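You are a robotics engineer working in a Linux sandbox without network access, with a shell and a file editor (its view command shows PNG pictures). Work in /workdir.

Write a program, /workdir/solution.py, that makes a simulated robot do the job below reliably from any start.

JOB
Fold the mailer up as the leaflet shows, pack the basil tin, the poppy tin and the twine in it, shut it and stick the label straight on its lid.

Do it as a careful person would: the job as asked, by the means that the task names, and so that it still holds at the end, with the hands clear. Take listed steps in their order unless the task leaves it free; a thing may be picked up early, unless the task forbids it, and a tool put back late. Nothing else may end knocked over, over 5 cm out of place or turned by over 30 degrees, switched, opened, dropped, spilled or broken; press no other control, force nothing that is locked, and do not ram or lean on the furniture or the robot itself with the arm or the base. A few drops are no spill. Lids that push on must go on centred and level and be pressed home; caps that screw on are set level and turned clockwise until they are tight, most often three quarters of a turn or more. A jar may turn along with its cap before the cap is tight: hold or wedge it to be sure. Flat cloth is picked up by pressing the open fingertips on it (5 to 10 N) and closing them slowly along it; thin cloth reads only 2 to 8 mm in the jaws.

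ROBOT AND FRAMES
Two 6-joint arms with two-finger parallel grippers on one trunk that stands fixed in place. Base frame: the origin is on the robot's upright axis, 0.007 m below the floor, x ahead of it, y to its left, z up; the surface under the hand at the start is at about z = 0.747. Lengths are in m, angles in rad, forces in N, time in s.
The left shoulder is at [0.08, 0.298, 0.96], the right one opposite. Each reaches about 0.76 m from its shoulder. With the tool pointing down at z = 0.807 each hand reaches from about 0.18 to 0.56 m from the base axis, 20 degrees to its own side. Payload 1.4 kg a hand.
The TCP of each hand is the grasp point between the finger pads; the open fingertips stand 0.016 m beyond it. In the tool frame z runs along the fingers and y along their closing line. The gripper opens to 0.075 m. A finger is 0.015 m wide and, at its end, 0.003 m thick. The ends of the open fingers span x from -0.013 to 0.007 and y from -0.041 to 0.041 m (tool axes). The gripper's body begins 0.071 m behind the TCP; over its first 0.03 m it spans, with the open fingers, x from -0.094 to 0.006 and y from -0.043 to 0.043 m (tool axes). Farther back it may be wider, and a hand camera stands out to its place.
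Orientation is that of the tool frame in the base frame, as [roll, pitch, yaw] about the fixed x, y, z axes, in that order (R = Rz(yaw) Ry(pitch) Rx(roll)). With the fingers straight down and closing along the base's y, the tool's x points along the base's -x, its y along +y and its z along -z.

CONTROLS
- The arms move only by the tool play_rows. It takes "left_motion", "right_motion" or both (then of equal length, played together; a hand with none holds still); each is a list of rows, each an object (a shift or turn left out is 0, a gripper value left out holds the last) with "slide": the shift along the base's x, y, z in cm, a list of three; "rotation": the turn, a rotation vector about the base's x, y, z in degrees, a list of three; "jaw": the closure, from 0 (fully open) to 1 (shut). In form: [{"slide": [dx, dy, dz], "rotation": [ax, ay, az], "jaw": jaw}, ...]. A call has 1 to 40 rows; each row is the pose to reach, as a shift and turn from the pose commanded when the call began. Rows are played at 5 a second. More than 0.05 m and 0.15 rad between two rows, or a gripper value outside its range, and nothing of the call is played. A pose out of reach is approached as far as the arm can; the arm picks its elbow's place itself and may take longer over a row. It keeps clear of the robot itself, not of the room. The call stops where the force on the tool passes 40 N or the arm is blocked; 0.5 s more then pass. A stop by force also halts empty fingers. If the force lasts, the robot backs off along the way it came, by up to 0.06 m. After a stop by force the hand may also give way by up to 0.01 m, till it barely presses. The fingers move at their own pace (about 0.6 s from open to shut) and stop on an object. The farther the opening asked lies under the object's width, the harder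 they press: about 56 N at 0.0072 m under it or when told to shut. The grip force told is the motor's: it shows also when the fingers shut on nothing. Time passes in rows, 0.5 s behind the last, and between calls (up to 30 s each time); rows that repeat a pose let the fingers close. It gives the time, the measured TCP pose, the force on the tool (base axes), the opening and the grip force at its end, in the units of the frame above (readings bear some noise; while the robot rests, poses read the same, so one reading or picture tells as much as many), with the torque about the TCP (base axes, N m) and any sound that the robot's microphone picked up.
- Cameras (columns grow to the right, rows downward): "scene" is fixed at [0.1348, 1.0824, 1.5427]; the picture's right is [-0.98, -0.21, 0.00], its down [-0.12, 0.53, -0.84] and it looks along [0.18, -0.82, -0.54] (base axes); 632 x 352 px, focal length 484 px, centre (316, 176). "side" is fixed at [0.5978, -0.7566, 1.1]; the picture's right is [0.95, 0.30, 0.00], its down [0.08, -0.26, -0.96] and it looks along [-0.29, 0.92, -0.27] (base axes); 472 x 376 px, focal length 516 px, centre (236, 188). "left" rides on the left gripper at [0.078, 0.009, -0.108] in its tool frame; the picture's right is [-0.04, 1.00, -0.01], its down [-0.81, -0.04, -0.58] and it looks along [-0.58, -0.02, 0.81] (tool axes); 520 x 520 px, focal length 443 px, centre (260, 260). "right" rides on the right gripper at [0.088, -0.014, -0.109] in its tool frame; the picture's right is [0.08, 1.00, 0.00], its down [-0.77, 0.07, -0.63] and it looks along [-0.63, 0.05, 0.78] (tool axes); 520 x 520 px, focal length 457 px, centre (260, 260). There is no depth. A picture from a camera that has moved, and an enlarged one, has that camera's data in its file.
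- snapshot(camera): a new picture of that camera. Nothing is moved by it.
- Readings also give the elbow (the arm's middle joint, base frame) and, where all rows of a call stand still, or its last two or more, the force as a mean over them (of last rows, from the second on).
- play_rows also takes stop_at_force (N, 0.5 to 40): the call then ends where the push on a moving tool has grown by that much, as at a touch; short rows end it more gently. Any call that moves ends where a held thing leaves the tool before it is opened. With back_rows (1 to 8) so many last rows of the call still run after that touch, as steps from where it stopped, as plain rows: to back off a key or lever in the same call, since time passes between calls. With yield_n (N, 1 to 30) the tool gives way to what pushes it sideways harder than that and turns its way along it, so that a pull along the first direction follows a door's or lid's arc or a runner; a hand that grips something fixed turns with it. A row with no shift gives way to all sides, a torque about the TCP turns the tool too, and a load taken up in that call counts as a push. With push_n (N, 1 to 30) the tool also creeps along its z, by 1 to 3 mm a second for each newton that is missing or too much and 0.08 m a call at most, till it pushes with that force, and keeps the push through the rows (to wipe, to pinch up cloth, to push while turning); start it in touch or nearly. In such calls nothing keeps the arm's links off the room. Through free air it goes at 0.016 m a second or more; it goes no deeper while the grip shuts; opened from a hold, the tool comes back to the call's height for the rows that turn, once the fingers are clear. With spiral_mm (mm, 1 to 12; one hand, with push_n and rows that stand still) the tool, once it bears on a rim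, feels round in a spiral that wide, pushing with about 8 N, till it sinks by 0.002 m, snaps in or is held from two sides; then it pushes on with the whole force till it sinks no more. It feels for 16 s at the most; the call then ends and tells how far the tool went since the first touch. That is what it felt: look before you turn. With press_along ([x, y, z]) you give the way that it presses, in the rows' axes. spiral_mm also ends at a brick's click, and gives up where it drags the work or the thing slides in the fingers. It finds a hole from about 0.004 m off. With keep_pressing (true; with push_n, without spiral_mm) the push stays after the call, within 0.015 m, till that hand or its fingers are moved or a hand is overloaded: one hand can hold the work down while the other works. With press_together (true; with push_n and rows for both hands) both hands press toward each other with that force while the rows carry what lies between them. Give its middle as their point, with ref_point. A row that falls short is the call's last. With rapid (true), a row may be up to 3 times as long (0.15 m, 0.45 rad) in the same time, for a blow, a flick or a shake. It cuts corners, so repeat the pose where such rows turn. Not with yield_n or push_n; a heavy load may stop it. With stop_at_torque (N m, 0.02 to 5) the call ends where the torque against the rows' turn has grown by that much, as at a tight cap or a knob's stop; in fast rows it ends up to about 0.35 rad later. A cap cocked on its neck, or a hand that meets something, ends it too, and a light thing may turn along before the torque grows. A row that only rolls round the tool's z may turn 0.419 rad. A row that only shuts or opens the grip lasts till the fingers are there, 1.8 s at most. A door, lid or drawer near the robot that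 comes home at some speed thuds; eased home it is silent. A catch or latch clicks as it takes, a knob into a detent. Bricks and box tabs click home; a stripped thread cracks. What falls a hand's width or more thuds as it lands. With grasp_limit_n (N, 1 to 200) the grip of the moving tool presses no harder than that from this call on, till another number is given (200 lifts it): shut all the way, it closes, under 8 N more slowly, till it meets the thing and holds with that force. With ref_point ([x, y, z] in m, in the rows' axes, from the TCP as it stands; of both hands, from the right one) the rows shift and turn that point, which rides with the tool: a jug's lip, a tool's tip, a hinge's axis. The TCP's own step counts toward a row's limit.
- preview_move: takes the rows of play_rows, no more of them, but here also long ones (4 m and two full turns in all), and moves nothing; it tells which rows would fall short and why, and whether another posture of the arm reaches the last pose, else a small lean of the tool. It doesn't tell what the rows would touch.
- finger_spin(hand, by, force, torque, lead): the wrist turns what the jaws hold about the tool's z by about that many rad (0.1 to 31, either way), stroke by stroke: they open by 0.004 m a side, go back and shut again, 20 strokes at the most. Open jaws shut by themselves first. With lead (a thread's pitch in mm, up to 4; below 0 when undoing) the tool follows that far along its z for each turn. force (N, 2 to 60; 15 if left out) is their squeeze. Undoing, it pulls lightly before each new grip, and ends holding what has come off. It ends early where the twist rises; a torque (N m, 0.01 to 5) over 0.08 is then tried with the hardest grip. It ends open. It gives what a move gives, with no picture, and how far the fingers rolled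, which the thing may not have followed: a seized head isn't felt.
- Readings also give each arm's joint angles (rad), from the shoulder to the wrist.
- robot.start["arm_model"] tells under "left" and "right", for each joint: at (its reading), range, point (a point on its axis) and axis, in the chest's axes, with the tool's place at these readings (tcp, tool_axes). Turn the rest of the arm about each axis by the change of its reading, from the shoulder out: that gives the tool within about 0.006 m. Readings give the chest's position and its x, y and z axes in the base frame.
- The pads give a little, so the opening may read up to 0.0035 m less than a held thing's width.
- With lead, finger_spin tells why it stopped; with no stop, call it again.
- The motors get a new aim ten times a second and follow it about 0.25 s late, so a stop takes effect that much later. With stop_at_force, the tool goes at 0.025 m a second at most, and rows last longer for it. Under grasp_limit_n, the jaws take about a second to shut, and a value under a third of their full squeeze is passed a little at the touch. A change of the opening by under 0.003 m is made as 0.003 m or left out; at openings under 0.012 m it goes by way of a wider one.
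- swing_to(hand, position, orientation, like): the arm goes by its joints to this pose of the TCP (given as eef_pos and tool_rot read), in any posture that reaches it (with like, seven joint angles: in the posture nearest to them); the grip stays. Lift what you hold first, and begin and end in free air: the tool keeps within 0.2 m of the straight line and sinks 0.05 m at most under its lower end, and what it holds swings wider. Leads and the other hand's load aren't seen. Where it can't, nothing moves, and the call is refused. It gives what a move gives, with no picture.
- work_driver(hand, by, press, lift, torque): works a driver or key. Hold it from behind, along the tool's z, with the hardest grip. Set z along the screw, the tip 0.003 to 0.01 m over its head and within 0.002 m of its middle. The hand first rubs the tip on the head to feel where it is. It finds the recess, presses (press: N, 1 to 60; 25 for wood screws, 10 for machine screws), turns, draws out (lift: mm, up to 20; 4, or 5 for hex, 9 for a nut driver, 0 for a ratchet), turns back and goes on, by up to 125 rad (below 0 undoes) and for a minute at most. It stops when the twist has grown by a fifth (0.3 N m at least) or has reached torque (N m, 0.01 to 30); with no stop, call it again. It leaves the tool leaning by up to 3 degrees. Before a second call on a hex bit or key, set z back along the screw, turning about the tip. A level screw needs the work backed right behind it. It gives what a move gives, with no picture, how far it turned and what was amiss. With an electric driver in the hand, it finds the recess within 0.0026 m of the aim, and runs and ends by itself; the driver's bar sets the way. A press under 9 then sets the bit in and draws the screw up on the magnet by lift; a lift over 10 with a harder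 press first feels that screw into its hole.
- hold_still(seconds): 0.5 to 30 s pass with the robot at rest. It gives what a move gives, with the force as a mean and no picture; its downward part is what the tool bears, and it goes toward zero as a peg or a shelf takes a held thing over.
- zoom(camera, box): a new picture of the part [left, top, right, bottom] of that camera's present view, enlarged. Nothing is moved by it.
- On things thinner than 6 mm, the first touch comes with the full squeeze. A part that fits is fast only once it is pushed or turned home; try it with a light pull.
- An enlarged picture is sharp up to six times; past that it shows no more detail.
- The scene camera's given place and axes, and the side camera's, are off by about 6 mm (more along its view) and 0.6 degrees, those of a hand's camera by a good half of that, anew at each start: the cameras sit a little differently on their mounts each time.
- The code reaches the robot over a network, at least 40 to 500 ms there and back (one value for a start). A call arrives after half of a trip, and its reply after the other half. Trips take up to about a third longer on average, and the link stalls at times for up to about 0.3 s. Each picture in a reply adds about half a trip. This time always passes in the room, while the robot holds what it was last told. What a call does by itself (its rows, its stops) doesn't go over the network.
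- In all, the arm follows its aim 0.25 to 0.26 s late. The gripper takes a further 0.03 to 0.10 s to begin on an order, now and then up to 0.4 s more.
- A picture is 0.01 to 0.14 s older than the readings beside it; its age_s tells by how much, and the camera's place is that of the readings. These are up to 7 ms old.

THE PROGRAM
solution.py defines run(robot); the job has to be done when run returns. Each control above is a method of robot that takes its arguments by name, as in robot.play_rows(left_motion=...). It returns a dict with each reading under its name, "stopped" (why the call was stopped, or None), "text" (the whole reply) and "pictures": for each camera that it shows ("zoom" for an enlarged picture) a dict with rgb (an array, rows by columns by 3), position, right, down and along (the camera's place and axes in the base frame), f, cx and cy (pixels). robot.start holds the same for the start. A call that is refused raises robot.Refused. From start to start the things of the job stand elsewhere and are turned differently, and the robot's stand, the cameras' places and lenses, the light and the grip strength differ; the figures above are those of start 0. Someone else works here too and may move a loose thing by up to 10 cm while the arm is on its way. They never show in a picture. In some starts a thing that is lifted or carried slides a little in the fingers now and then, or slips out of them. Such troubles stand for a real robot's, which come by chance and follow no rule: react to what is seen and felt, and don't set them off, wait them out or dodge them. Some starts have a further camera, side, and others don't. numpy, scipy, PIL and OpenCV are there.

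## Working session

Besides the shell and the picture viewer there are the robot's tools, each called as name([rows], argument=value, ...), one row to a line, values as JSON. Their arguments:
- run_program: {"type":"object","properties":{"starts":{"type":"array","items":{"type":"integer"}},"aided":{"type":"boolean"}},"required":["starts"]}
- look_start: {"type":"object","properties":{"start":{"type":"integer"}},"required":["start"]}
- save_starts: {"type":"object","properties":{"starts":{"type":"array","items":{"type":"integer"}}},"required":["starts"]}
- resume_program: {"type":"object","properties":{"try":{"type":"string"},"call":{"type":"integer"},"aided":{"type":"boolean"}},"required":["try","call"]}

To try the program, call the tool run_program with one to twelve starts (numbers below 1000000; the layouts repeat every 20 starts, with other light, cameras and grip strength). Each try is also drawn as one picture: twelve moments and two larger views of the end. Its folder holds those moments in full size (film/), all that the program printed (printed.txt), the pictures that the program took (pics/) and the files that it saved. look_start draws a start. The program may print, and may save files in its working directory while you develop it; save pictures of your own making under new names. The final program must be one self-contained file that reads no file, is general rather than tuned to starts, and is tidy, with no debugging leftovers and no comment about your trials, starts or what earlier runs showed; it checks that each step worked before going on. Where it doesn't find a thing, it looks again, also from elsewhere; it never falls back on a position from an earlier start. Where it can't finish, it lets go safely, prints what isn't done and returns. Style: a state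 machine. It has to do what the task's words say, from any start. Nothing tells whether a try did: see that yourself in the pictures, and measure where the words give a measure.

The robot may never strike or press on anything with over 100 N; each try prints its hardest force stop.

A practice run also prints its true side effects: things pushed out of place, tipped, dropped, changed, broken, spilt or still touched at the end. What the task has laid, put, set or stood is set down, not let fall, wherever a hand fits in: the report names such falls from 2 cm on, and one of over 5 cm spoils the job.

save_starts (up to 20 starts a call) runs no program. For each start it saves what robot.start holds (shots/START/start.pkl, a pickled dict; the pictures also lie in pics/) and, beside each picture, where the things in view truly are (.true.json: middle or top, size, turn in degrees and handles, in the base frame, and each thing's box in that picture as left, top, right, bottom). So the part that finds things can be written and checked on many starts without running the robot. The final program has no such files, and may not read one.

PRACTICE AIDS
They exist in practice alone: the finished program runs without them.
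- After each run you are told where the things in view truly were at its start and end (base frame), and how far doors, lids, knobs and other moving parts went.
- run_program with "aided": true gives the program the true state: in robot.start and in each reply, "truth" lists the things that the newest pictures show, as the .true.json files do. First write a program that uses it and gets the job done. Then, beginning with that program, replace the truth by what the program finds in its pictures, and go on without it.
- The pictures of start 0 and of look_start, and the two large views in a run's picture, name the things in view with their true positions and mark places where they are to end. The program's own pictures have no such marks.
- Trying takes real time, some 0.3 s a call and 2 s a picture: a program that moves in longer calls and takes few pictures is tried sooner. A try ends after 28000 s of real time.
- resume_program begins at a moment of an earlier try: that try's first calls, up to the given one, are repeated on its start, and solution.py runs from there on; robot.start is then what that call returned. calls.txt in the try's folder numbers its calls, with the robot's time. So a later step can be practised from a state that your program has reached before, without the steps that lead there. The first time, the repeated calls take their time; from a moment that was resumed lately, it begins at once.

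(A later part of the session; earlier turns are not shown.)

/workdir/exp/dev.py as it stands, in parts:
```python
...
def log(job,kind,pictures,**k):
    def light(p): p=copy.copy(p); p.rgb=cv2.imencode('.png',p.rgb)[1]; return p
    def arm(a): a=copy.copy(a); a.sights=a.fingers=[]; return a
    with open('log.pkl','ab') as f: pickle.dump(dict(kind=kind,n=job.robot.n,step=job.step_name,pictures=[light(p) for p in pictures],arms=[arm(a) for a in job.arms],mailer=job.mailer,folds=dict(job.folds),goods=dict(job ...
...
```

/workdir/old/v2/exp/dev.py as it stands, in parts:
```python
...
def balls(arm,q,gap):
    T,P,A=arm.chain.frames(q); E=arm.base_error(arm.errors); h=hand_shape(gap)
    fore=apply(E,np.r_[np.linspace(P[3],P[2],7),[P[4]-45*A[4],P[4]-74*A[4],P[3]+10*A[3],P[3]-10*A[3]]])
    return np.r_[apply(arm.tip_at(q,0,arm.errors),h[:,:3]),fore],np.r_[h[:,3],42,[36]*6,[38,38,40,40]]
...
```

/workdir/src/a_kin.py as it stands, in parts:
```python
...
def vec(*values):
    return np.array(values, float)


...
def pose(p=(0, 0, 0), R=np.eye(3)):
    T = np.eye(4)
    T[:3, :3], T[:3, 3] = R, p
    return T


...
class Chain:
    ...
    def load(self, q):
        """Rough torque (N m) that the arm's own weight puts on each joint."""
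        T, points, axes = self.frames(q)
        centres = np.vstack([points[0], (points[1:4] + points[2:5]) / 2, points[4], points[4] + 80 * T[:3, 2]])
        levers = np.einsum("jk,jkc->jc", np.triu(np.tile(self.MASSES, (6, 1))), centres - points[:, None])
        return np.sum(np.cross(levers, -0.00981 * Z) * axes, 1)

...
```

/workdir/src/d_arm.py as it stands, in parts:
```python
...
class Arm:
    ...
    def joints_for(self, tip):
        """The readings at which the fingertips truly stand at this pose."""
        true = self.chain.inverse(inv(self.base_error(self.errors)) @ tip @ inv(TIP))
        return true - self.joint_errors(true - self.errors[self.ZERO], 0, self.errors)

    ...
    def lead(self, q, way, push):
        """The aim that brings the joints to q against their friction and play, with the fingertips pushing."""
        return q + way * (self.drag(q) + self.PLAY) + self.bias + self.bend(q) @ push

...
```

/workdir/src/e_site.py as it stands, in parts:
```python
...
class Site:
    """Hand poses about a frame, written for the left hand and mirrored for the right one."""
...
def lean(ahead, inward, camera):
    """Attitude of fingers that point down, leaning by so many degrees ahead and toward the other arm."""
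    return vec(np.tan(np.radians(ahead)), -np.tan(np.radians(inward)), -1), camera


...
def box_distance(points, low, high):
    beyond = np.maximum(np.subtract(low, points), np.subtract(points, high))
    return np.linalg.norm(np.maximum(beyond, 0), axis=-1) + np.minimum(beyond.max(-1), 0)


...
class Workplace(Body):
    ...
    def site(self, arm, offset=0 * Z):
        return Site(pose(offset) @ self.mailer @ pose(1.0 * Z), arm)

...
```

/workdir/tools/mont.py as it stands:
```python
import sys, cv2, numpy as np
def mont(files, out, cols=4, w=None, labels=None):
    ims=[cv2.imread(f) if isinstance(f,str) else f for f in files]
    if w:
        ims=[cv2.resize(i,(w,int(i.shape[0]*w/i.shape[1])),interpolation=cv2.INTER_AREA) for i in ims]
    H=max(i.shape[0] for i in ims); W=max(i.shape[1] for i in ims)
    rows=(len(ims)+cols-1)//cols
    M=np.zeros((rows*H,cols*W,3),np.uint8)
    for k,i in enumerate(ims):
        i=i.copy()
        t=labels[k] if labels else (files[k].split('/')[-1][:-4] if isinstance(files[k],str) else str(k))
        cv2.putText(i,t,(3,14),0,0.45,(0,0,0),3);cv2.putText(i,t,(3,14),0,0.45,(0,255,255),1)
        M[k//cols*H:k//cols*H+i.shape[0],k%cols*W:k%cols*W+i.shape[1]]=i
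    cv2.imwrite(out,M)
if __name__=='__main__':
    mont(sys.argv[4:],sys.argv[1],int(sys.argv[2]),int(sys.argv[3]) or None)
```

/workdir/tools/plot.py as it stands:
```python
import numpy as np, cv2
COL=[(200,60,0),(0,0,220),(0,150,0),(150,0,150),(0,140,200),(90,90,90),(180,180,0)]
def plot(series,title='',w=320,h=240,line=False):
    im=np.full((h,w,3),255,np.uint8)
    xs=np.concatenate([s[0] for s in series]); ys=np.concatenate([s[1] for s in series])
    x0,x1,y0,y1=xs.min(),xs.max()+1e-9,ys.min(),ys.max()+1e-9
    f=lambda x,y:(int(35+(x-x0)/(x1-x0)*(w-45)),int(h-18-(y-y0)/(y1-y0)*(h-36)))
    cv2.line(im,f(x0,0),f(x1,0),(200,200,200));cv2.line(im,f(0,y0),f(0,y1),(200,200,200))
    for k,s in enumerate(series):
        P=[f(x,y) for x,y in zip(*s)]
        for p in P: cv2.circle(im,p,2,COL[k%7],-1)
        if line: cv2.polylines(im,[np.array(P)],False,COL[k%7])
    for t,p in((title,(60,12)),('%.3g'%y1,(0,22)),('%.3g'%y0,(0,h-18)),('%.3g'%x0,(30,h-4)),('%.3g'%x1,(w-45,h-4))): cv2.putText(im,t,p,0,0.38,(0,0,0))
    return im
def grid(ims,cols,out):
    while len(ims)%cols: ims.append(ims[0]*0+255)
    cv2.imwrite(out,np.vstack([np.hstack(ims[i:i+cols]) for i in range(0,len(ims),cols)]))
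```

run_program(starts=[11,4,2,19], aided=true)

```text
start 11: the program ran to its end; ended at 1398 s after 582 calls; force stops 0; side effects: none; picture: runs/072_start11/film.png
truly, at the start (base frame, m): mailer middle [0.361, -0.058, 0.743], turned -74.0 degrees; basil tin middle [0.692, 0.145, 0.751], turned -6.0 degrees; mailer inside top [0.365, -0.057, 0.744], turned -74.0 degrees; poppy tin middle [0.63, 0.215, 0.751], turned 133.0 degrees; twine middle [0.678, 0.315, 0.751], turned 63.0 degrees; label middle [0.569, -0.436, 0.816], turned -69.0 degrees; mailer right outer wall middle [0.398, -0.184, 0.743], turned to -0.0 degrees (shut 90.0, open 0.0); mailer right front ear middle [0.319, -0.2, 0.743], turned to -0.0 degrees (shut 90.0, open 0.0); mailer right wall top middle [0.406, -0.214, 0.743], turned to 0.0 degrees (shut 90.0, open 0.0); mailer right inner wall middle [0.415, -0.243, 0.743], turned to 0.0 degrees (shut 90.0, open 0.0); mailer front wall middle [0.283, -0.081, 0.743], turned to -0.0 degrees (shut 90.0, open 0.0); mailer right back ear middle [0.472, -0.154, 0.743], turned to 0.0 degrees (shut 90.0, open 0.0); mailer back wall middle [0.439, -0.035, 0.743], turned to -0.0 degrees (shut 90.0, open 0.0); mailer right lid wing middle [0.548, -0.12, 0.743], turned to 0.0 degrees (shut 90.0, open 0.0); mailer lid middle [0.516, -0.013, 0.743], turned to -0.0 degrees (shut 90.0, open 0.0); mailer left front ear middle [0.249, 0.037, 0.743], turned to -0.0 degrees (shut 90.0, open 0.0)
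truly, at the end (base frame, m): mailer middle [0.387, -0.015, 0.743], turned -91.0 degrees; basil tin middle [0.394, -0.063, 0.754], turned -10.0 degrees; mailer inside top [0.391, -0.015, 0.744], turned -91.0 degrees; label middle [0.389, -0.037, 0.797], turned -92.0 degrees; mailer right wall top middle [0.386, -0.115, 0.798], turned to 93.6 degrees (shut 90.0, open 0.0); mailer right front ear middle [0.355, -0.114, 0.769], turned to 89.5 degrees (shut 90.0, open 0.0); mailer right outer wall middle [0.386, -0.118, 0.771], turned to 89.5 degrees (shut 90.0, open 0.0); mailer right inner wall middle [0.386, -0.111, 0.77], turned to 85.7 degrees (shut 90.0, open 0.0); mailer right lid wing middle [0.387, -0.107, 0.776], turned to 88.9 degrees (shut 90.0, open 0.0); mailer right back ear middle [0.416, -0.115, 0.769], turned to 89.5 degrees (shut 90.0, open 0.0); mailer left wall top middle [0.389, 0.086, 0.798], turned to 80.9 degrees (shut 90.0, open 0.0); label feeder middle [0.607, -0.422, 0.779], turned -69.0 degrees; mailer left outer wall middle [0.389, 0.089, 0.771], turned to 89.6 degrees (shut 90.0, open 0.0); mailer left inner wall middle [0.389, 0.082, 0.772], turned to 98.2 degrees (shut 90.0, open 0.0); mailer left lid wing middle [0.389, 0.073, 0.776], turned to 103.3 degrees (shut 90.0, open 0.0)
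truly, parts that move: mailer right outer wall turns from 90 (shut) to 0 (open) degrees: -0 at the start, -0 to 90.5 on the way, 89.5 at the end; mailer right front ear turns from 90 (shut) to 0 (open) degrees: -0 at the start, -58.9 to 144.9 on the way, 89.5 at the end; mailer right wall top turns from 90 (shut) to 0 (open) degrees: 0 at the start, -0.4 to 99.5 on the way, 93.6 at the end; mailer right inner wall turns from 90 (shut) to 0 (open) degrees: 0 at the start, 0 to 105.7 on the way, 85.7 at the end; mailer front wall turns from 90 (shut) to 0 (open) degrees: -0 at the start, -0 to 155.9 on the way, 89.3 at the end; mailer right back ear turns from 90 (shut) to 0 (open) degrees: 0 at the start, -5.4 to 150.6 on the way, 89.5 at the end; mailer back wall turns from 90 (shut) to 0 (open) degrees: -0 at the start, -0 to 91.4 on the way, 91.1 at the end; mailer right lid wing turns from 90 (shut) to 0 (open) degrees: 0 at the start, 0 to 163.5 on the way, 88.9 at the end
Trouble in closing the left side: a move ended early: out of reach
FIND CLEAR SQUARE LIFT2 FRONT BACK RIGHT_EARS LEFT_EARS LEFT_SIDE RIGHT_SIDE BASIL POPPY TWINE2 WING SHUT LABEL

start 4: the program ran to its end; ended at 1384 s after 601 calls; force stops 0; side effects: none; picture: runs/072_start4/film.png
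truly, at the start (base frame, m): mailer middle [0.316, 0.078, 0.742], turned -110.0 degrees; basil tin middle [0.489, 0.293, 0.75], turned -170.0 degrees; mailer inside top [0.32, 0.076, 0.743], turned -110.0 degrees; poppy tin middle [0.461, 0.413, 0.75], turned -127.0 degrees; twine middle [0.321, 0.371, 0.75], turned -172.0 degrees; label middle [0.594, -0.246, 0.815], turned -115.0 degrees; mailer left front ear middle [0.283, 0.221, 0.742], turned to -0.0 degrees (shut 90.0, open 0.0); mailer right outer wall middle [0.271, -0.045, 0.742], turned to -0.0 degrees (shut 90.0, open 0.0); mailer right front ear middle [0.198, -0.011, 0.742], turned to -0.0 degrees (shut 90.0, open 0.0); mailer right wall top middle [0.26, -0.074, 0.742], turned to 0.0 degrees (shut 90.0, open 0.0); mailer left wall top middle [0.372, 0.23, 0.742], turned to 0.0 degrees (shut 90.0, open 0.0); mailer left inner wall middle [0.382, 0.258, 0.742], turned to 0.0 degrees (shut 90.0, open 0.0); mailer left outer wall middle [0.361, 0.201, 0.742], turned to -0.0 degrees (shut 90.0, open 0.0); mailer right back ear middle [0.349, -0.066, 0.742], turned to 0.0 degrees (shut 90.0, open 0.0); mailer right inner wall middle [0.25, -0.103, 0.742], turned to 0.0 degrees (shut 90.0, open 0.0); mailer front wall middle [0.24, 0.106, 0.742], turned to -0.0 degrees (shut 90.0, open 0.0)
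truly, at the end (base frame, m): mailer middle [0.391, -0.008, 0.742], turned -93.0 degrees; basil tin middle [0.402, -0.055, 0.753], turned 167.0 degrees; twine middle [0.364, -0.004, 0.753], turned -145.0 degrees; label middle [0.399, -0.026, 0.797], turned -94.0 degrees; mailer left wall top middle [0.397, 0.092, 0.797], turned to 81.8 degrees (shut 90.0, open 0.0); mailer right wall top middle [0.386, -0.108, 0.797], turned to 83.5 degrees (shut 90.0, open 0.0); mailer left outer wall middle [0.397, 0.096, 0.769], turned to 89.5 degrees (shut 90.0, open 0.0); mailer left inner wall middle [0.397, 0.089, 0.771], turned to 97.3 degrees (shut 90.0, open 0.0); mailer right front ear middle [0.355, -0.106, 0.768], turned to 89.5 degrees (shut 90.0, open 0.0); mailer left lid wing middle [0.397, 0.081, 0.775], turned to 99.9 degrees (shut 90.0, open 0.0); mailer right outer wall middle [0.386, -0.111, 0.769], turned to 89.5 degrees (shut 90.0, open 0.0); mailer right inner wall middle [0.386, -0.104, 0.77], turned to 95.7 degrees (shut 90.0, open 0.0); mailer right lid wing middle [0.387, -0.1, 0.774], turned to 88.9 degrees (shut 90.0, open 0.0); mailer right back ear middle [0.416, -0.109, 0.767], turned to 89.5 degrees (shut 90.0, open 0.0)
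truly, parts that move: mailer left front ear turns from 90 (shut) to 0 (open) degrees: -0 at the start, -66.7 to 152.9 on the way, 89.5 at the end; mailer right outer wall turns from 90 (shut) to 0 (open) degrees: -0 at the start, -0 to 90.5 on the way, 89.5 at the end; mailer right front ear turns from 90 (shut) to 0 (open) degrees: -0 at the start, -66.7 to 148.1 on the way, 89.5 at the end; mailer right wall top turns from 90 (shut) to 0 (open) degrees: 0 at the start, -0.3 to 99 on the way, 83.5 at the end; mailer left wall top turns from 90 (shut) to 0 (open) degrees: 0 at the start, -0.1 to 93 on the way, 81.8 at the end; mailer left inner wall turns from 90 (shut) to 0 (open) degrees: 0 at the start, 0 to 110.6 on the way, 97.3 at the end; mailer left outer wall turns from 90 (shut) to 0 (open) degrees: -0 at the start, -0.2 to 92.8 on the way, 89.5 at the end; mailer right back ear turns from 90 (shut) to 0 (open) degrees: 0 at the start, -6.6 to 149.2 on the way, 89.5 at the end
FIND CLEAR SQUARE LIFT2 FRONT2 BACK RIGHT_EARS LEFT_EARS LEFT_SIDE RIGHT_SIDE BASIL POPPY TWINE WING SHUT LABEL

start 2: the program ran to its end; ended at 460 s after 203 calls; force stops 0; side effects: none; picture: runs/072_start2/film.png
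truly, at the start (base frame, m): mailer middle [0.374, -0.075, 0.751], turned -109.0 degrees; basil tin middle [0.609, 0.255, 0.758], turned -157.0 degrees; mailer inside top [0.378, -0.076, 0.752], turned -109.0 degrees; poppy tin middle [0.466, 0.165, 0.758], turned -39.0 degrees; twine middle [0.56, 0.115, 0.759], turned -62.0 degrees; label middle [0.435, -0.329, 0.824], turned -97.0 degrees; mailer right front ear middle [0.257, -0.165, 0.751], turned to -0.0 degrees (shut 90.0, open 0.0); mailer right outer wall middle [0.33, -0.199, 0.751], turned to -0.0 degrees (shut 90.0, open 0.0); mailer right wall top middle [0.32, -0.228, 0.751], turned to 0.0 degrees (shut 90.0, open 0.0); mailer right inner wall middle [0.31, -0.256, 0.751], turned to 0.0 degrees (shut 90.0, open 0.0); mailer front wall middle [0.297, -0.048, 0.751], turned to -0.0 degrees (shut 90.0, open 0.0); mailer right back ear middle [0.408, -0.218, 0.751], turned to 0.0 degrees (shut 90.0, open 0.0); mailer back wall middle [0.451, -0.102, 0.751], turned to -0.0 degrees (shut 90.0, open 0.0); mailer right lid wing middle [0.489, -0.235, 0.751], turned to 0.0 degrees (shut 90.0, open 0.0); label feeder middle [0.475, -0.334, 0.787], turned -97.0 degrees; mailer left front ear middle [0.339, 0.068, 0.751], turned to -0.0 degrees (shut 90.0, open 0.0)
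truly, at the end (base frame, m): mailer middle [0.392, 0.0, 0.751], turned -93.0 degrees; basil tin middle [0.351, 0.452, 0.758], turned -156.0 degrees; mailer inside top [0.396, 0.0, 0.752], turned -93.0 degrees; poppy tin middle [0.461, 0.427, 0.758], turned -83.0 degrees; twine middle [0.563, 0.424, 0.759], turned -61.0 degrees; label middle [0.435, -0.329, 0.824], turned -97.0 degrees; mailer front wall middle [0.311, 0.004, 0.751], turned to 0.0 degrees (shut 90.0, open 0.0); mailer right front ear middle [0.306, -0.12, 0.751], turned to 0.0 degrees (shut 90.0, open 0.0); mailer right outer wall middle [0.386, -0.131, 0.751], turned to -0.0 degrees (shut 90.0, open 0.0); mailer left front ear middle [0.318, 0.127, 0.751], turned to 0.0 degrees (shut 90.0, open 0.0); mailer right wall top middle [0.385, -0.162, 0.751], turned to 0.1 degrees (shut 90.0, open 0.0); mailer left wall top middle [0.4, 0.161, 0.751], turned to -0.0 degrees (shut 90.0, open 0.0); mailer left outer wall middle [0.398, 0.131, 0.751], turned to 0.0 degrees (shut 90.0, open 0.0); mailer right inner wall middle [0.383, -0.192, 0.751], turned to 0.0 degrees (shut 90.0, open 0.0); mailer back wall middle [0.47, -0.004, 0.765], turned to 30.1 degrees (shut 90.0, open 0.0); mailer left inner wall middle [0.401, 0.192, 0.751], turned to 0.0 degrees (shut 90.0, open 0.0)
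truly, parts that move: mailer right front ear turns from 90 (shut) to 0 (open) degrees: -0 at the start, -0 to -0 on the way, 0 at the end; mailer right outer wall turns from 90 (shut) to 0 (open) degrees: -0 at the start, -0 to -0 on the way, -0 at the end; mailer right wall top turns from 90 (shut) to 0 (open) degrees: 0 at the start, 0 to 0.1 on the way, 0.1 at the end; mailer right inner wall turns from 90 (shut) to 0 (open) degrees: 0 at the start, 0 to 0.1 on the way, 0 at the end; mailer front wall turns from 90 (shut) to 0 (open) degrees: -0 at the start, -0 to -0 on the way, 0 at the end; mailer right back ear turns from 90 (shut) to 0 (open) degrees: 0 at the start, 0 to 0 on the way, 0 at the end; mailer back wall turns from 90 (shut) to 0 (open) degrees: -0 at the start, -0 to 75.8 on the way, 30.1 at the end; mailer right lid wing turns from 90 (shut) to 0 (open) degrees: 0 at the start, 0 to 0.1 on the way, 0.1 at the end
Trouble in raising the front wall: a move ended early: out of reach
tep.FIND)
                                  ~~~~~~~^^^^^^^^^^^^^^^^^^^^^^^^^^^^^^^^^^^^^^^^^^^^^
  File "solution.py", line 1674, in run
    self.let_go()
    ~~~~~~~~~~~^^
  File "solution.py", line 1653, in let_go
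    self.move({arm: [0 * Z, min(OPEN, arm.gap + 16)]})
    ~~~~~~~~~^^^^^^^^^^^^^^^^^^^^^^^^^^^^^^^^^^^^^^^^^
  File "solution.py", line 688, in move
    self.play(aims, **options)
    ~~~~~~~~~^^^^^^^^^^^^^^^^^
  File "solution.py", line 648, in play
    raise Trouble(f"a move ended early: {reply['stopped'] or 'out of reach'}")
<run_path>.Trouble: a move ended early: out of reach

FIND CLEAR3 SQUARE LIFT2 FRONT

start 19: the program ran to its end; ended at 442 s after 207 calls; force stops 0; side effects: none; picture: runs/072_start19/film.png
truly, at the start (base frame, m): mailer middle [0.303, -0.035, 0.744], turned -81.0 degrees; basil tin middle [0.541, 0.153, 0.751], turned -123.0 degrees; mailer inside top [0.307, -0.035, 0.746], turned -81.0 degrees; poppy tin middle [0.426, 0.274, 0.751], turned -94.0 degrees; twine middle [0.466, 0.162, 0.753], turned 57.0 degrees; label middle [0.311, -0.448, 0.818], turned -65.0 degrees; mailer right outer wall middle [0.323, -0.165, 0.744], turned to -0.0 degrees (shut 90.0, open 0.0); mailer right back ear middle [0.401, -0.146, 0.744], turned to 0.0 degrees (shut 90.0, open 0.0); mailer back wall middle [0.384, -0.023, 0.744], turned to -0.0 degrees (shut 90.0, open 0.0); mailer right wall top middle [0.327, -0.196, 0.744], turned to 0.0 degrees (shut 90.0, open 0.0); mailer right front ear middle [0.242, -0.17, 0.744], turned to -0.0 degrees (shut 90.0, open 0.0); mailer front wall middle [0.223, -0.048, 0.744], turned to -0.0 degrees (shut 90.0, open 0.0); mailer right inner wall middle [0.332, -0.225, 0.744], turned to 0.0 degrees (shut 90.0, open 0.0); mailer right lid wing middle [0.48, -0.122, 0.744], turned to 0.0 degrees (shut 90.0, open 0.0); mailer lid middle [0.463, -0.011, 0.744], turned to -0.0 degrees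 (shut 90.0, open 0.0); mailer left outer wall middle [0.284, 0.094, 0.744], turned to -0.0 degrees (shut 90.0, open 0.0)
truly, at the end (base frame, m): mailer middle [0.383, -0.017, 0.744], turned -89.0 degrees; basil tin middle [0.482, 0.42, 0.751], turned -123.0 degrees; mailer inside top [0.387, -0.017, 0.746], turned -89.0 degrees; poppy tin middle [0.512, 0.334, 0.751], turned -95.0 degrees; twine middle [0.408, 0.361, 0.753], turned 15.0 degrees; label middle [0.311, -0.448, 0.818], turned -65.0 degrees; mailer front wall middle [0.302, -0.017, 0.744], turned to 0.0 degrees (shut 90.0, open 0.0); mailer right front ear middle [0.304, -0.141, 0.744], turned to 0.0 degrees (shut 90.0, open 0.0); mailer right outer wall middle [0.384, -0.148, 0.744], turned to 0.0 degrees (shut 90.0, open 0.0); mailer left front ear middle [0.302, 0.106, 0.744], turned to 0.0 degrees (shut 90.0, open 0.0); mailer right wall top middle [0.385, -0.178, 0.744], turned to -0.0 degrees (shut 90.0, open 0.0); mailer right inner wall middle [0.385, -0.209, 0.744], turned to 0.0 degrees (shut 90.0, open 0.0); mailer left wall top middle [0.381, 0.145, 0.744], turned to -0.0 degrees (shut 90.0, open 0.0); mailer left outer wall middle [0.382, 0.114, 0.744], turned to 0.0 degrees (shut 90.0, open 0.0); mailer back wall middle [0.461, -0.016, 0.758], turned to 30.8 degrees (shut 90.0, open 0.0); mailer left inner wall middle [0.381, 0.176, 0.744], turned to 0.0 degrees (shut 90.0, open 0.0)
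truly, parts that move: mailer right outer wall turns from 90 (shut) to 0 (open) degrees: -0 at the start, -0 to -0 on the way, 0 at the end; mailer right back ear turns from 90 (shut) to 0 (open) degrees: 0 at the start, 0 to 0 on the way, 0 at the end; mailer back wall turns from 90 (shut) to 0 (open) degrees: -0 at the start, -0 to 78 on the way, 30.8 at the end; mailer right wall top turns from 90 (shut) to 0 (open) degrees: 0 at the start, 0 to 0 on the way, -0 at the end; mailer right front ear turns from 90 (shut) to 0 (open) degrees: -0 at the start, -0 to -0 on the way, 0 at the end; mailer front wall turns from 90 (shut) to 0 (open) degrees: -0 at the start, -0 to -0 on the way, 0 at the end; mailer right inner wall turns from 90 (shut) to 0 (open) degrees: 0 at the start, 0 to 0.1 on the way, 0 at the end; mailer right lid wing turns from 90 (shut) to 0 (open) degrees: 0 at the start, 0 to 0.1 on the way, 0.1 at the end
Trouble in raising the front wall: a move ended early: out of reach
tep.FIND)
                                  ~~~~~~~^^^^^^^^^^^^^^^^^^^^^^^^^^^^^^^^^^^^^^^^^^^^^
  File "solution.py", line 1674, in run
    self.let_go()
    ~~~~~~~~~~~^^
  File "solution.py", line 1653, in let_go
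    self.move({arm: [0 * Z, min(OPEN, arm.gap + 16)]})
    ~~~~~~~~~^^^^^^^^^^^^^^^^^^^^^^^^^^^^^^^^^^^^^^^^^
  File "solution.py", line 688, in move
    self.play(aims, **options)
    ~~~~~~~~~^^^^^^^^^^^^^^^^^
  File "solution.py", line 648, in play
    raise Trouble(f"a move ended early: {reply['stopped'] or 'out of reach'}")
<run_path>.Trouble: a move ended early: out of reach

FIND CLEAR3 SQUARE LIFT2 FRONT
```

```bash
cd /workdir; tail -22 runs/072_start2/trace.txt | grep '^  \[' | cut -c1-220;  tail -22 runs/072_start19/trace.txt | grep '^  \[' | cut -c1-220; sed -n '/^FRONT/,$p' runs/072_start11/trace.txt | grep -v -E ' (outer|top|inner|ear) [0-9]' | cut -c1-170;  sed -n '/^FRONT/,$p' runs/072_start4/trace.txt | grep -v -E ' (outer|top|inner|ear) [0-9]' | cut -c1-150
```

```text
FRONT #0 call 153 t 372
    dragged [array([-11.,   3.,  -3.]), array([-11.,  -0.,  -6.])]
  survey [163] d [-1  0  0] 1.8  B=31
    right travel spare -0 ends 87 11
    front 50:5.2/2 75:5.3/-1 100:5.1/6 125:6.5/-2 140:8.1/1 151:9.0/5 158:14.1/6 159:16.5/2 70:0.0/-1
  survey [188] d [ 5 -3  0] 0.9  RFE=-34 LFE=-34 F=88
BACK #0 call 188 t 456
    back 60:2.1/0 90:2.4/5 115:3.5/-1 132:3.5/-8 142:3.2/-1 143:3.1/0 75:0.0/-3
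  survey [204] d [-1  0  0] 0.4  LW=20 B=77
RIGHT_EARS #0 call 204 t 501
  survey [228] d [0 0 0] 0.0  RFE=79 RBE=82 F=85 B=68
LEFT_EARS #0 call 228 t 565
  survey [252] d [0 0 0] 0.0  LFE=81 LBE=81 F=81
LEFT_SIDE #0 call 252 t 629
    back 90:0.4/-2
    lid gap 2.5
  survey [264] d [0 0 0] -0.1  L=2 B=88
  [277] ['heard: click, click', 'stopped in row 4 (left hand): the held thing left the tool; the commanded pose is now the measured one']
  pinched 9.3 [ 1.  2. -3.] [282] d [-2 -4  0] -1.1  LI=100 LO=90 LFE=90 LT=80 LBE=90 L=3 F=88
  [283] ["left hand out of reach, approached as far as the arm can: row 10 (row 10: the arm would meet the robot's body; short by 0.007 m and 0.035 rad)"]
  [284] ['stopped (left hand): the held thing left the tool; the commanded pose is now the measured one']
  survey [294] d [-2 -5  0] -1.1  LI=98
RIGHT_SIDE #0 call 294 t 732
    lid gap 2.5
  survey [305] d [0 0 0] 0.1  L=1
  [318] ['stopped in row 4 (right hand): the held thing left the tool; the commanded pose is now the measured one']
  pinched 8.4 [-0.  1. -8.] [322] d [-7  2  0] 0.6  RI=106 RO=90 RT=75 RFE=90 RBE=90 L=-1
    drawn 8.4 [3. 4. 2.]
  survey [328] d [-8  1  0] 1.0  RT=79
  [333] ['heard: click, click']
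  survey [337] d [1 0 0] 0.1 tilt[1] RT=95
  survey [343] d [ 3 -3  0] 0.6  RI=85 F=89
BASIL #0 call 343 t 832
    basil tin tilt 43 heading 0 gap 48.4 of 50.0 short [ 1. -2. -2.]
    basil tin down, short [ 0.  2. -8.]
  down [365] d [0 0 0] 0.1  
  survey [374] d [-2 -4  0] 1.0  
POPPY #0 call 374 t 918
    poppy tin tilt 43 heading 0 gap 48.7 of 50.0 short [-1. -1. -0.]
    poppy tin down, short [-0.  0. -2.]
  down [392] d [0 0 0] -0.0  
  survey [401] d [-1  3  0] -0.5  
TWINE #0 call 401 t 988
    twine tilt 35 heading 0 gap 37.8 of 41.0 short [-0.  0.  0.]
    twine down, short [-0.  0. -4.]
  down [418] d [0 0 0] -0.1  B=89
  survey [425] d [0 0 0] 0.0  
TWINE #1 call 425 t 1040
    twine tilt 27 heading 0 gap 37.8 of 41.0 short [ 0. -1. -0.]
    twine down, short [ 1. -1. -1.]
  down [442] d [0 0 0] -0.0  
  survey [451] d [0 0 0] -0.0  
WING #0 call 451 t 1106
    lid gap 2.5
  survey [461] d [ 1 -3  0] 1.5  
    right wing 45:2.8/4 90:3.4/-2 135:2.9/-3
    pinched 11.5
  survey [475] d [4 0 0] 0.1  RW=87
SHUT #0 call 475 t 1165
    lid gap 2.5
  survey [483] d [1 1 0] -0.8  
    left wing 45:2.7/-3 90:2.0/-0 135:2.0/1
    pinched 9.3
  survey [494] d [ 1 -1  0] 1.0  LW=172
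  flap 105 [502] d [-1  0  0] -0.6  Fl=121 L=3
    flap 18:4.9/4 32:5.3/9 48:6.5/15 65:8.9/-7 85:7.3/-6 105:5.8/-9
  [505] ['stopped in row 4 (right hand): the held thing left the tool; the commanded pose is now the measured one']
  lid 20 [2. 3. 1.] [510] d [ 2 -2  0] -0.9  L=22 LW=130 B=91
  lid 40 [0. 3. 2.] [512] d [ 2 -2  0] -0.8  L=42
  lid 55 [-1.  3.  0.] [514] d [ 3 -2  0] -0.8  L=56
  lid 70 [-4.  2. -4.] [516] d [ 4 -2  0] -1.0  L=66
  lid 73 [-8.  1. -5.] [518] d [ 5 -1  0] -1.1  Fl=108 L=71
  [519] ['stopped in row 5 (right hand): the held thing left the tool; the commanded pose is now the measured one']
  lid 78 [-7.  0.  1.] [523] d [ 5 -1  0] -1.3  Fl=98 L=81 RW=89
  lid 86 [-7.  5.  3.] [525] d [-2 -5  0] -2.1  Fl=88 L=92
  lid 90 [-7.  6. -0.] [527] d [-2 -5  0] -2.1  
  survey [534] d [-1 -5  0] -2.3  LW=103
LABEL #0 call 534 t 1272
    label swivel -10 -1.0 gap 0.3
  survey [578] d [-2  0  0] -0.4  
FRONT #0 call 148 t 353
    dragged [array([-12.,   4.,  -4.]), array([-16.,  -2.,  -6.])]
  survey [158] d [-3  5  0] 1.2  B=30
    right travel spare -2 ends 88 7
    front 50:5.2/2 75:5.3/-2 100:5.0/11 125:7.7/9 140:14.4/-4 151:11.6/-3 158:8.5/-3 159:6.5/-2 70:0.0/6
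  survey [183] d [ 8 -3  0] 2.6  F=46
FRONT #1 call 183 t 434
    front 75:3.2/4 100:5.6/5 125:6.7/1 140:9.5/2 151:11.4/4 158:15.2/5 159:16.5/-0 70:0.0/1
  survey [206] d [0 0 0] -0.0  RFE=-35 LFE=-35 F=88
BACK #0 call 206 t 491
    back 60:2.1/-0 90:2.3/4 115:3.2/1 132:3.4/-6 142:3.3/-0 143:3.3/0 75:0.0/-1
  survey [222] d [-1  0  0] 0.7  LW=18 B=76
RIGHT_EARS #0 call 222 t 535
    dragged [array([-10.,   3.,  -6.]), array([ 2.,  1., -4.])]
  survey [232] d [ 6 -1  0] 0.2  
  survey [256] d [0 0 0] -0.0  RFE=79 RBE=80 F=83 B=67
LEFT_EARS #0 call 256 t 615
  survey [280] d [0 0 0] 0.0  LFE=82 LBE=82 F=81
LEFT_SIDE #0 call 280 t 676
    back 90:0.5/-3
    lid gap 2.4
  survey [292] d [0 0 0] -0.1  B=88
  [305] ['stopped in row 4 (left hand): the held thing left the tool; the commanded pose is now the measured one']
  pinched 10.4 [5. 4. 3.] [310] d [-4 -4  0] -1.3  LO=90 LI=110 LFE=90 LT=70 LBE=90 L=4 F=85 B=87
  [311] ['stopped in row 1 (left hand): the held thing left the tool; the commanded pose is now the measured one']
    drawn 8.4 [10. -0. 10.]
  survey [319] d [-4 -3  0] -1.4  LT=76
  [323] ['heard: click, click']
  survey [329] d [10  4  0] -1.6  LT=82 LI=97 F=88
RIGHT_SIDE #0 call 329 t 778
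    lid gap 2.3
  survey [342] d [-2  2  0] 0.8  L=0 B=89
  pinched 17.8 [ 3. -6. -6.] [356] d [-11   3   0] 0.6  RI=88 RO=90 RT=79 RFE=90 RBE=90 L=-2
  [357] ['stopped in row 5 (right hand): the held thing left the tool; the commanded pose is now the measured one']
    drawn 9.7 [19.  5. 17.]
  survey [365] d [-12   3   0] 0.4  B=87
  [370] ['heard: click, click']
  survey [376] d [14 -7  0] 0.2 tilt[1] B=89 RT=83
  survey [382] d [ 1 -1  0] 0.4  RI=96 F=89
BASIL #0 call 382 t 894
    basil tin tilt 43 heading 15 gap 49.3 of 50.0 short [-0.  1. -0.]
    basil tin down, short [-0.  2. -5.]
  down [401] d [0 0 0] 0.2  L=-0
  survey [410] d [-3 -4  0] 2.0  
POPPY #0 call 410 t 976
    poppy tin tilt 43 heading -15 gap 49.4 of 50.0 short [ 0. -1.  0.]
    poppy tin down, short [ 0.  2. -3.]
  down [428] d [0 1 0] -0.1  
  survey [437] d [-2  3  0] -0.9  
TWINE #0 call 437 t 1045
    twine tilt 27 heading -30 gap 36.6 of 40.0 short [-3.  0. -2.]
    twine down, short [ 1.  1. -5.]
  down [454] d [0 0 0] 0.0  
  survey [463] d [0 0 0] -0.0  
WING #0 call 463 t 1109
    lid gap 2.4
  survey [473] d [ 0 -3  0] 1.0  
    right wing 45:2.8/2 90:3.1/1 135:3.4/-2
    pinched 11.0
  survey [487] d [ 7 -1  0] 0.0  RW=86
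SHUT #0 call 487 t 1164
    lid gap 2.3
  survey [495] d [-1  1  0] -0.9  
    left wing 45:2.8/-3 90:1.9/1 135:2.3/2
    pinched 10.2
  survey [506] d [ 0 -1  0] 1.1  LW=172
  flap 105 [514] d [-1  0  0] -0.8  Fl=117 L=3
    flap 18:4.9/3 32:5.3/8 48:6.3/14 65:8.3/-6 85:7.1/-6 105:5.7/-8
  [517] ['stopped in row 4 (right hand): the held thing left the tool; the commanded pose is now the measured one']
  [521] ['stopped in row 3 (right hand): the held thing left the tool; the commanded pose is now the measured one']
  lid 20 [ 3.  5. -1.] [525] d [ 3 -2  0] -1.6  L=23 LW=100 B=91
  lid 40 [ 1.  4. -0.] [527] d [ 3 -2  0] -1.6  L=43
  lid 55 [ 1.  3. -0.] [529] d [ 4 -2  0] -1.6  L=58 RW=88
  lid 70 [-2.  3. -2.] [531] d [ 5 -2  0] -1.8  Fl=114 L=70
  lid 73 [-4. -0. -3.] [533] d [8 0 0] -2.4  Fl=102 L=73
  [534] ['stopped in row 1 (right hand): the held thing left the tool; the commanded pose is now the measured one']
  lid 78 [-5.  1.  1.] [538] d [ 3 -3  0] -3.3  Fl=97 L=82
  lid 86 [-5.  6.  3.] [540] d [-3 -7 -1] -4.2  Fl=88 L=91
  lid 90 [-4.  7.  0.] [542] d [-3 -7  0] -4.2  
  survey [549] d [-3 -6  0] -4.2  
LABEL #0 call 549 t 1265
    label swivel 0 -1.0 gap 0.3
  survey [597] d [-2 -2  0] -0.1  
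```

View /workdir/runs/072_start4/film.png

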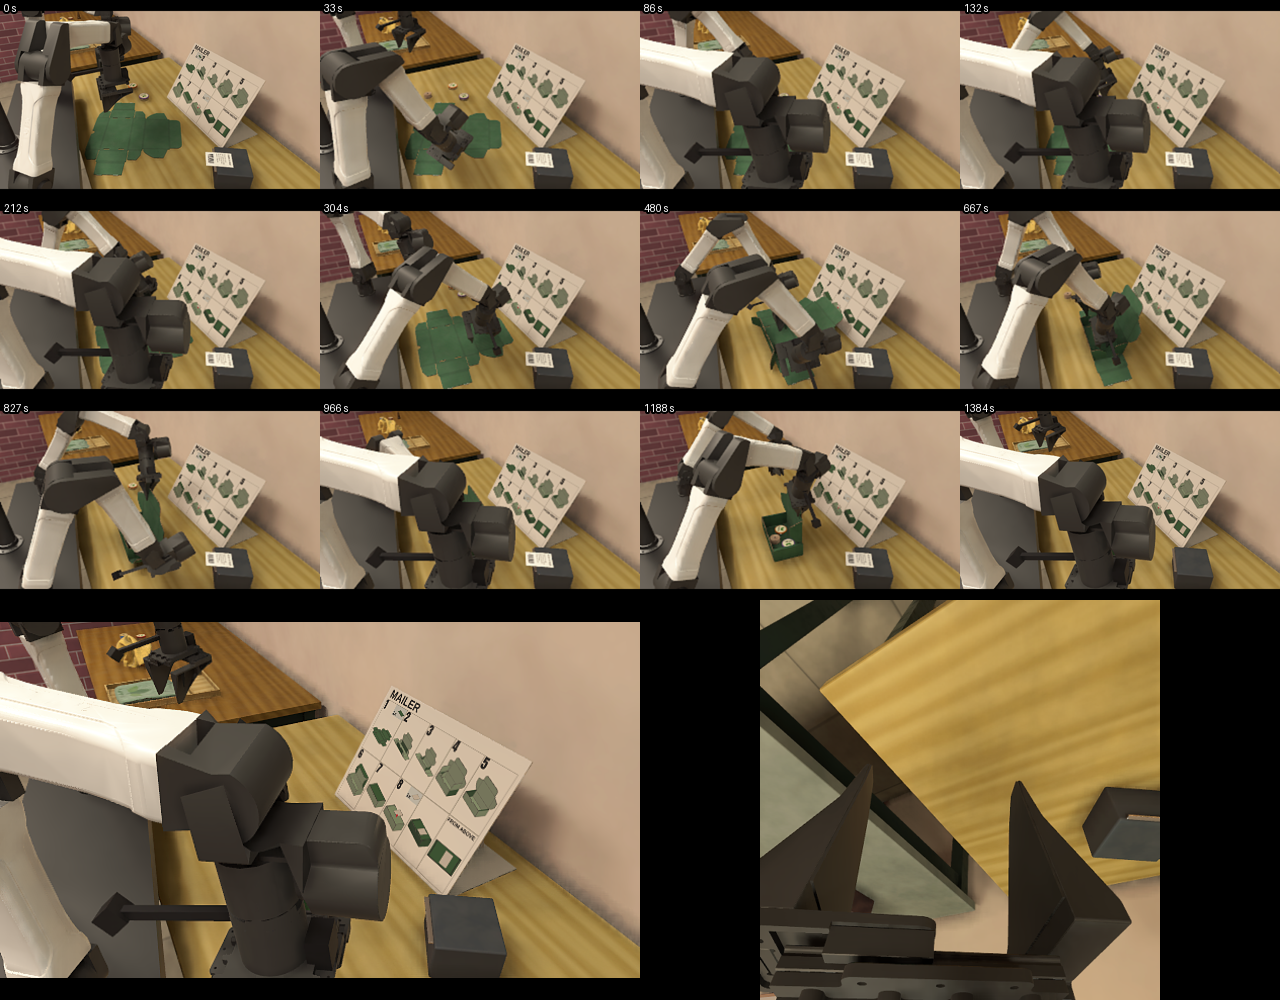

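```bash
cd /workdir && for s in 2 19; do grep -E '^  \[|cal|travel|FRONT|survey|pry|wing' runs/072_start$s/trace.txt | cut -c1-230; done; tail -8 runs/072_start2/calls.txt | tr '\n' ';'; python3 tools/mont.py v/a.png 3 400 $(ls runs/072_start4/pics/*.png | tail -3) $(ls runs/072_start11/pics/*.png | tail -3)
```

```text
FIND #0 call 1 t 0
    r cal 3.1 1.5
    r cal 0.4 - 1.8 1.2 3.3 2.7
    l cal - -
    l cal x 0.6 2.5 3.4 1.9 4.5
CLEAR #0 call 37 t 82
CLEAR #1 call 56 t 119
CLEAR #2 call 75 t 165
SQUARE #0 call 93 t 205
  survey [103] d [16 -6  0] -2.8  
  survey [113] d [ 9 -2  0] -1.1  
    l cal 1.7 1.4 1.3 2.6 1.9 1.5 5.1 0.8 x
    r cal 1.3 2.3 - 0.6 1.3 2.8 3.6 1.3 1.3
  survey [154] d [0 0 0] -0.0  
LIFT #0 call 154 t 346
    pry z 1.1 edge -0.2
    left wing 15:2.0/2 28:2.6/3 42:3.0/-1
  survey [169] d [0 0 0] 0.0  
LIFT #1 call 169 t 380
  survey [185] d [1 0 0] -0.1  B=33
FRONT #0 call 185 t 425
  survey [195] d [-5 -4  0] -2.7  B=30
    right travel spare -1 ends 81 10
  [197] ["right hand out of reach, approached as far as the arm can: row 1 (row 1: the arm would meet the robot's body; short by 0.015 m and 0.017 rad)"]
  [201] ["right hand out of reach, approached as far as the arm can: row 1 (row 1: the arm would meet the robot's body; short by 0.008 m and 0.017 rad)"]
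Traceback (most recent call last):
Traceback (most recent call last):
FIND #0 call 1 t 0
    r cal 1.5 0.9
    r cal 0.5 2.3 2.1 1.3 0.8 3.5
    l cal 0.9 1.2
    l cal 0.9 1.0 1.4 4.1 - x
CLEAR #0 call 40 t 84
CLEAR #1 call 58 t 117
CLEAR #2 call 76 t 150
SQUARE #0 call 95 t 189
  survey [105] d [ 2 -9  0] 1.4  
    l cal 1.4 1.0 1.3 1.1 1.9 2.2 x 1.2 3.9
    r cal 0.8 1.0 1.0 1.2 1.9 1.0 x 0.6 1.1
  survey [148] d [0 0 0] -0.0  
LIFT #0 call 148 t 313
    pry z 1.3 edge 0.2
    left wing 15:2.0/2 28:2.5/2 42:2.9/-1
  survey [163] d [1 0 0] 0.1  
LIFT #1 call 163 t 347
  survey [179] d [0 0 0] -0.1  B=34
FRONT #0 call 179 t 391
  survey [189] d [-12  -2   0] 0.6  B=31
  survey [199] d [1 0 0] 0.7  
  [201] ["right hand out of reach, approached as far as the arm can: row 2 (row 2: the arm would meet the robot's body; short by 0.007 m and 0.0 rad)"]
  [205] ["right hand out of reach, approached as far as the arm can: row 1 (row 1: the arm would meet the robot's body; short by 0.003 m and 0.0 rad)"]
Traceback (most recent call last):
Traceback (most recent call last):
196 452.0 s play_rows;197 453.1 s play_rows;198 454.1 s swing_to;199 455.2 s swing_to;200 456.5 s play_rows;201 457.5 s play_rows;202 458.5 s swing_to;203 459.6 s swing_to;
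```

View /workdir/v/a.png

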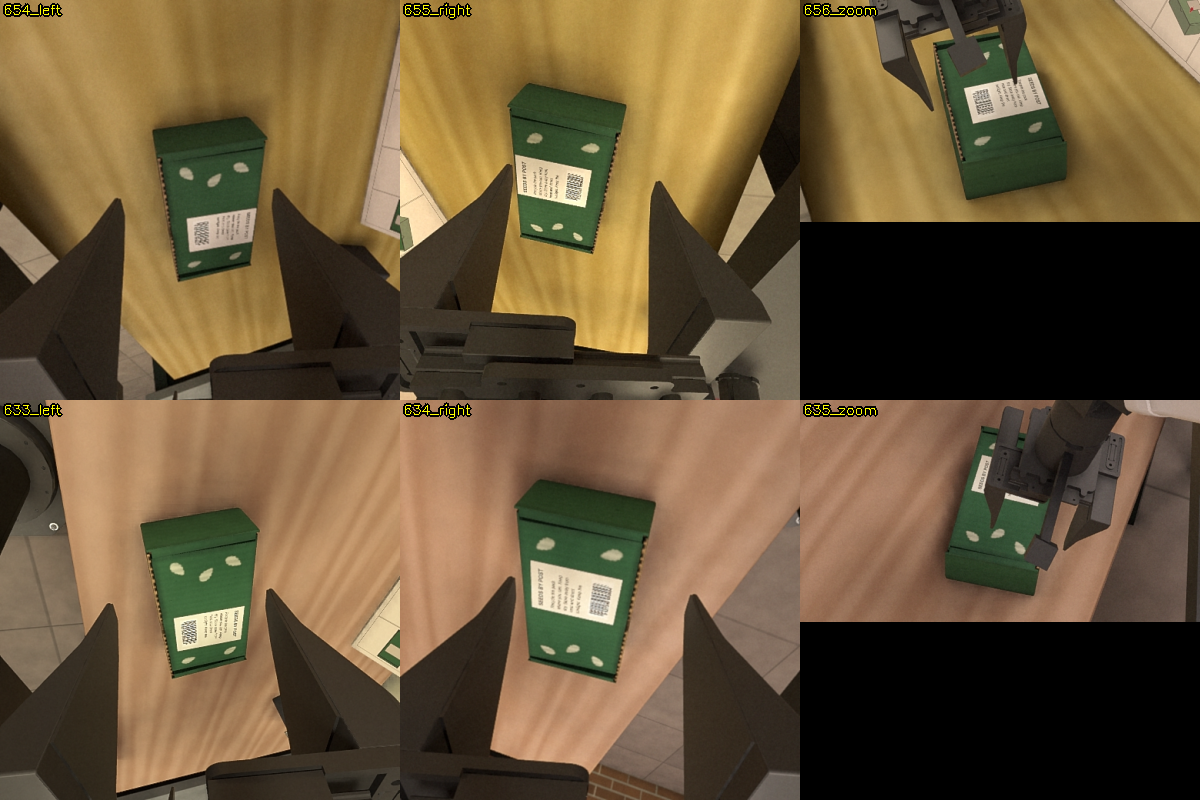

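```bash
cd /workdir && cat > /tmp/t.py <<'E'
exec(open('/workdir/tools/load.py').read()); exec(open('/workdir/exp/dev.py').read())
def logs(r):
    f=open(f'/workdir/runs/{r}/log.pkl','rb')
    while 1:
        try: yield pickle.load(f)
        except EOFError: return
for r,n in (('072_start2',195),('072_start19',199),('072_start4',158),('072_start11',163),('068_start11',176),('071_start5',177),('069_start11',164)):
    e=[e for e in logs(r) if e['n']==n][0]; a=e['arms'][1]; site=Site(e['mailer']@pose(Z),a)
    att=lean(33,10,Y) if r[:3]=='068' else lean(32,8,Y); st=vec(-95.3,32,10.8)+(-2*X if r[:3]=='068' else 0)
    q0=a.joints_for(site(st+(-22,0,20),att)[0]); q=a.joints_for(site(st-22*X,att)[0]); ql=a.lead(q,np.sign(q-q0),0*Z)
    o=[]
    for qq,err in ((q,a.errors),(q,0*a.errors),(ql,0*a.errors)):
        a.errors=err; p,rr=a.balls(qq,0); d=box_distance(p,(-200,-440,0),(156,440,843))-rr; o+=[round(d.min())]
    print(r,e['mailer'][:3,3],e['tie'][:3,3],o,p[d.argmin()],rr[d.argmin()])
E
python3 /tmp/t.py
```

```text
072_start2 [392.   -5.  746.4] [-4.7 -9.1 -4.6] [23, 15, 12] [194.4   6.1 866.8] 33.0
072_start19 [392.  -15.  745.5] [10.   1.5  1.5] [23, 13, 10] [196.6 -19.9 856.4] 33.0
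072_start4 [392.   20.  730.6] [  1.8  12.4 -11.4] [15, 20, 13] [187.5   1.5 876.5] 33.0
072_start11 [392.  -15.  745.1] [ 9.4 -7.5  2.1] [22, 18, 14] [193.6 -25.7 871.1] 33.0
068_start11 [378.1 -15.6 744.9] [ 9.  -7.2  1.9] [6, 2, 0] [188.1 -30.6 848.3] 33.0
071_start5 [392.    0.  742.7] [-6.5 15.4  2.7] [22, 26, 18] [198.7 -25.8 870.9] 33.0
069_start11 [392.  -15.  744.9] [ 9.  -7.2  1.9] [22, 19, 14] [194.4 -27.4 870.4] 33.0
```

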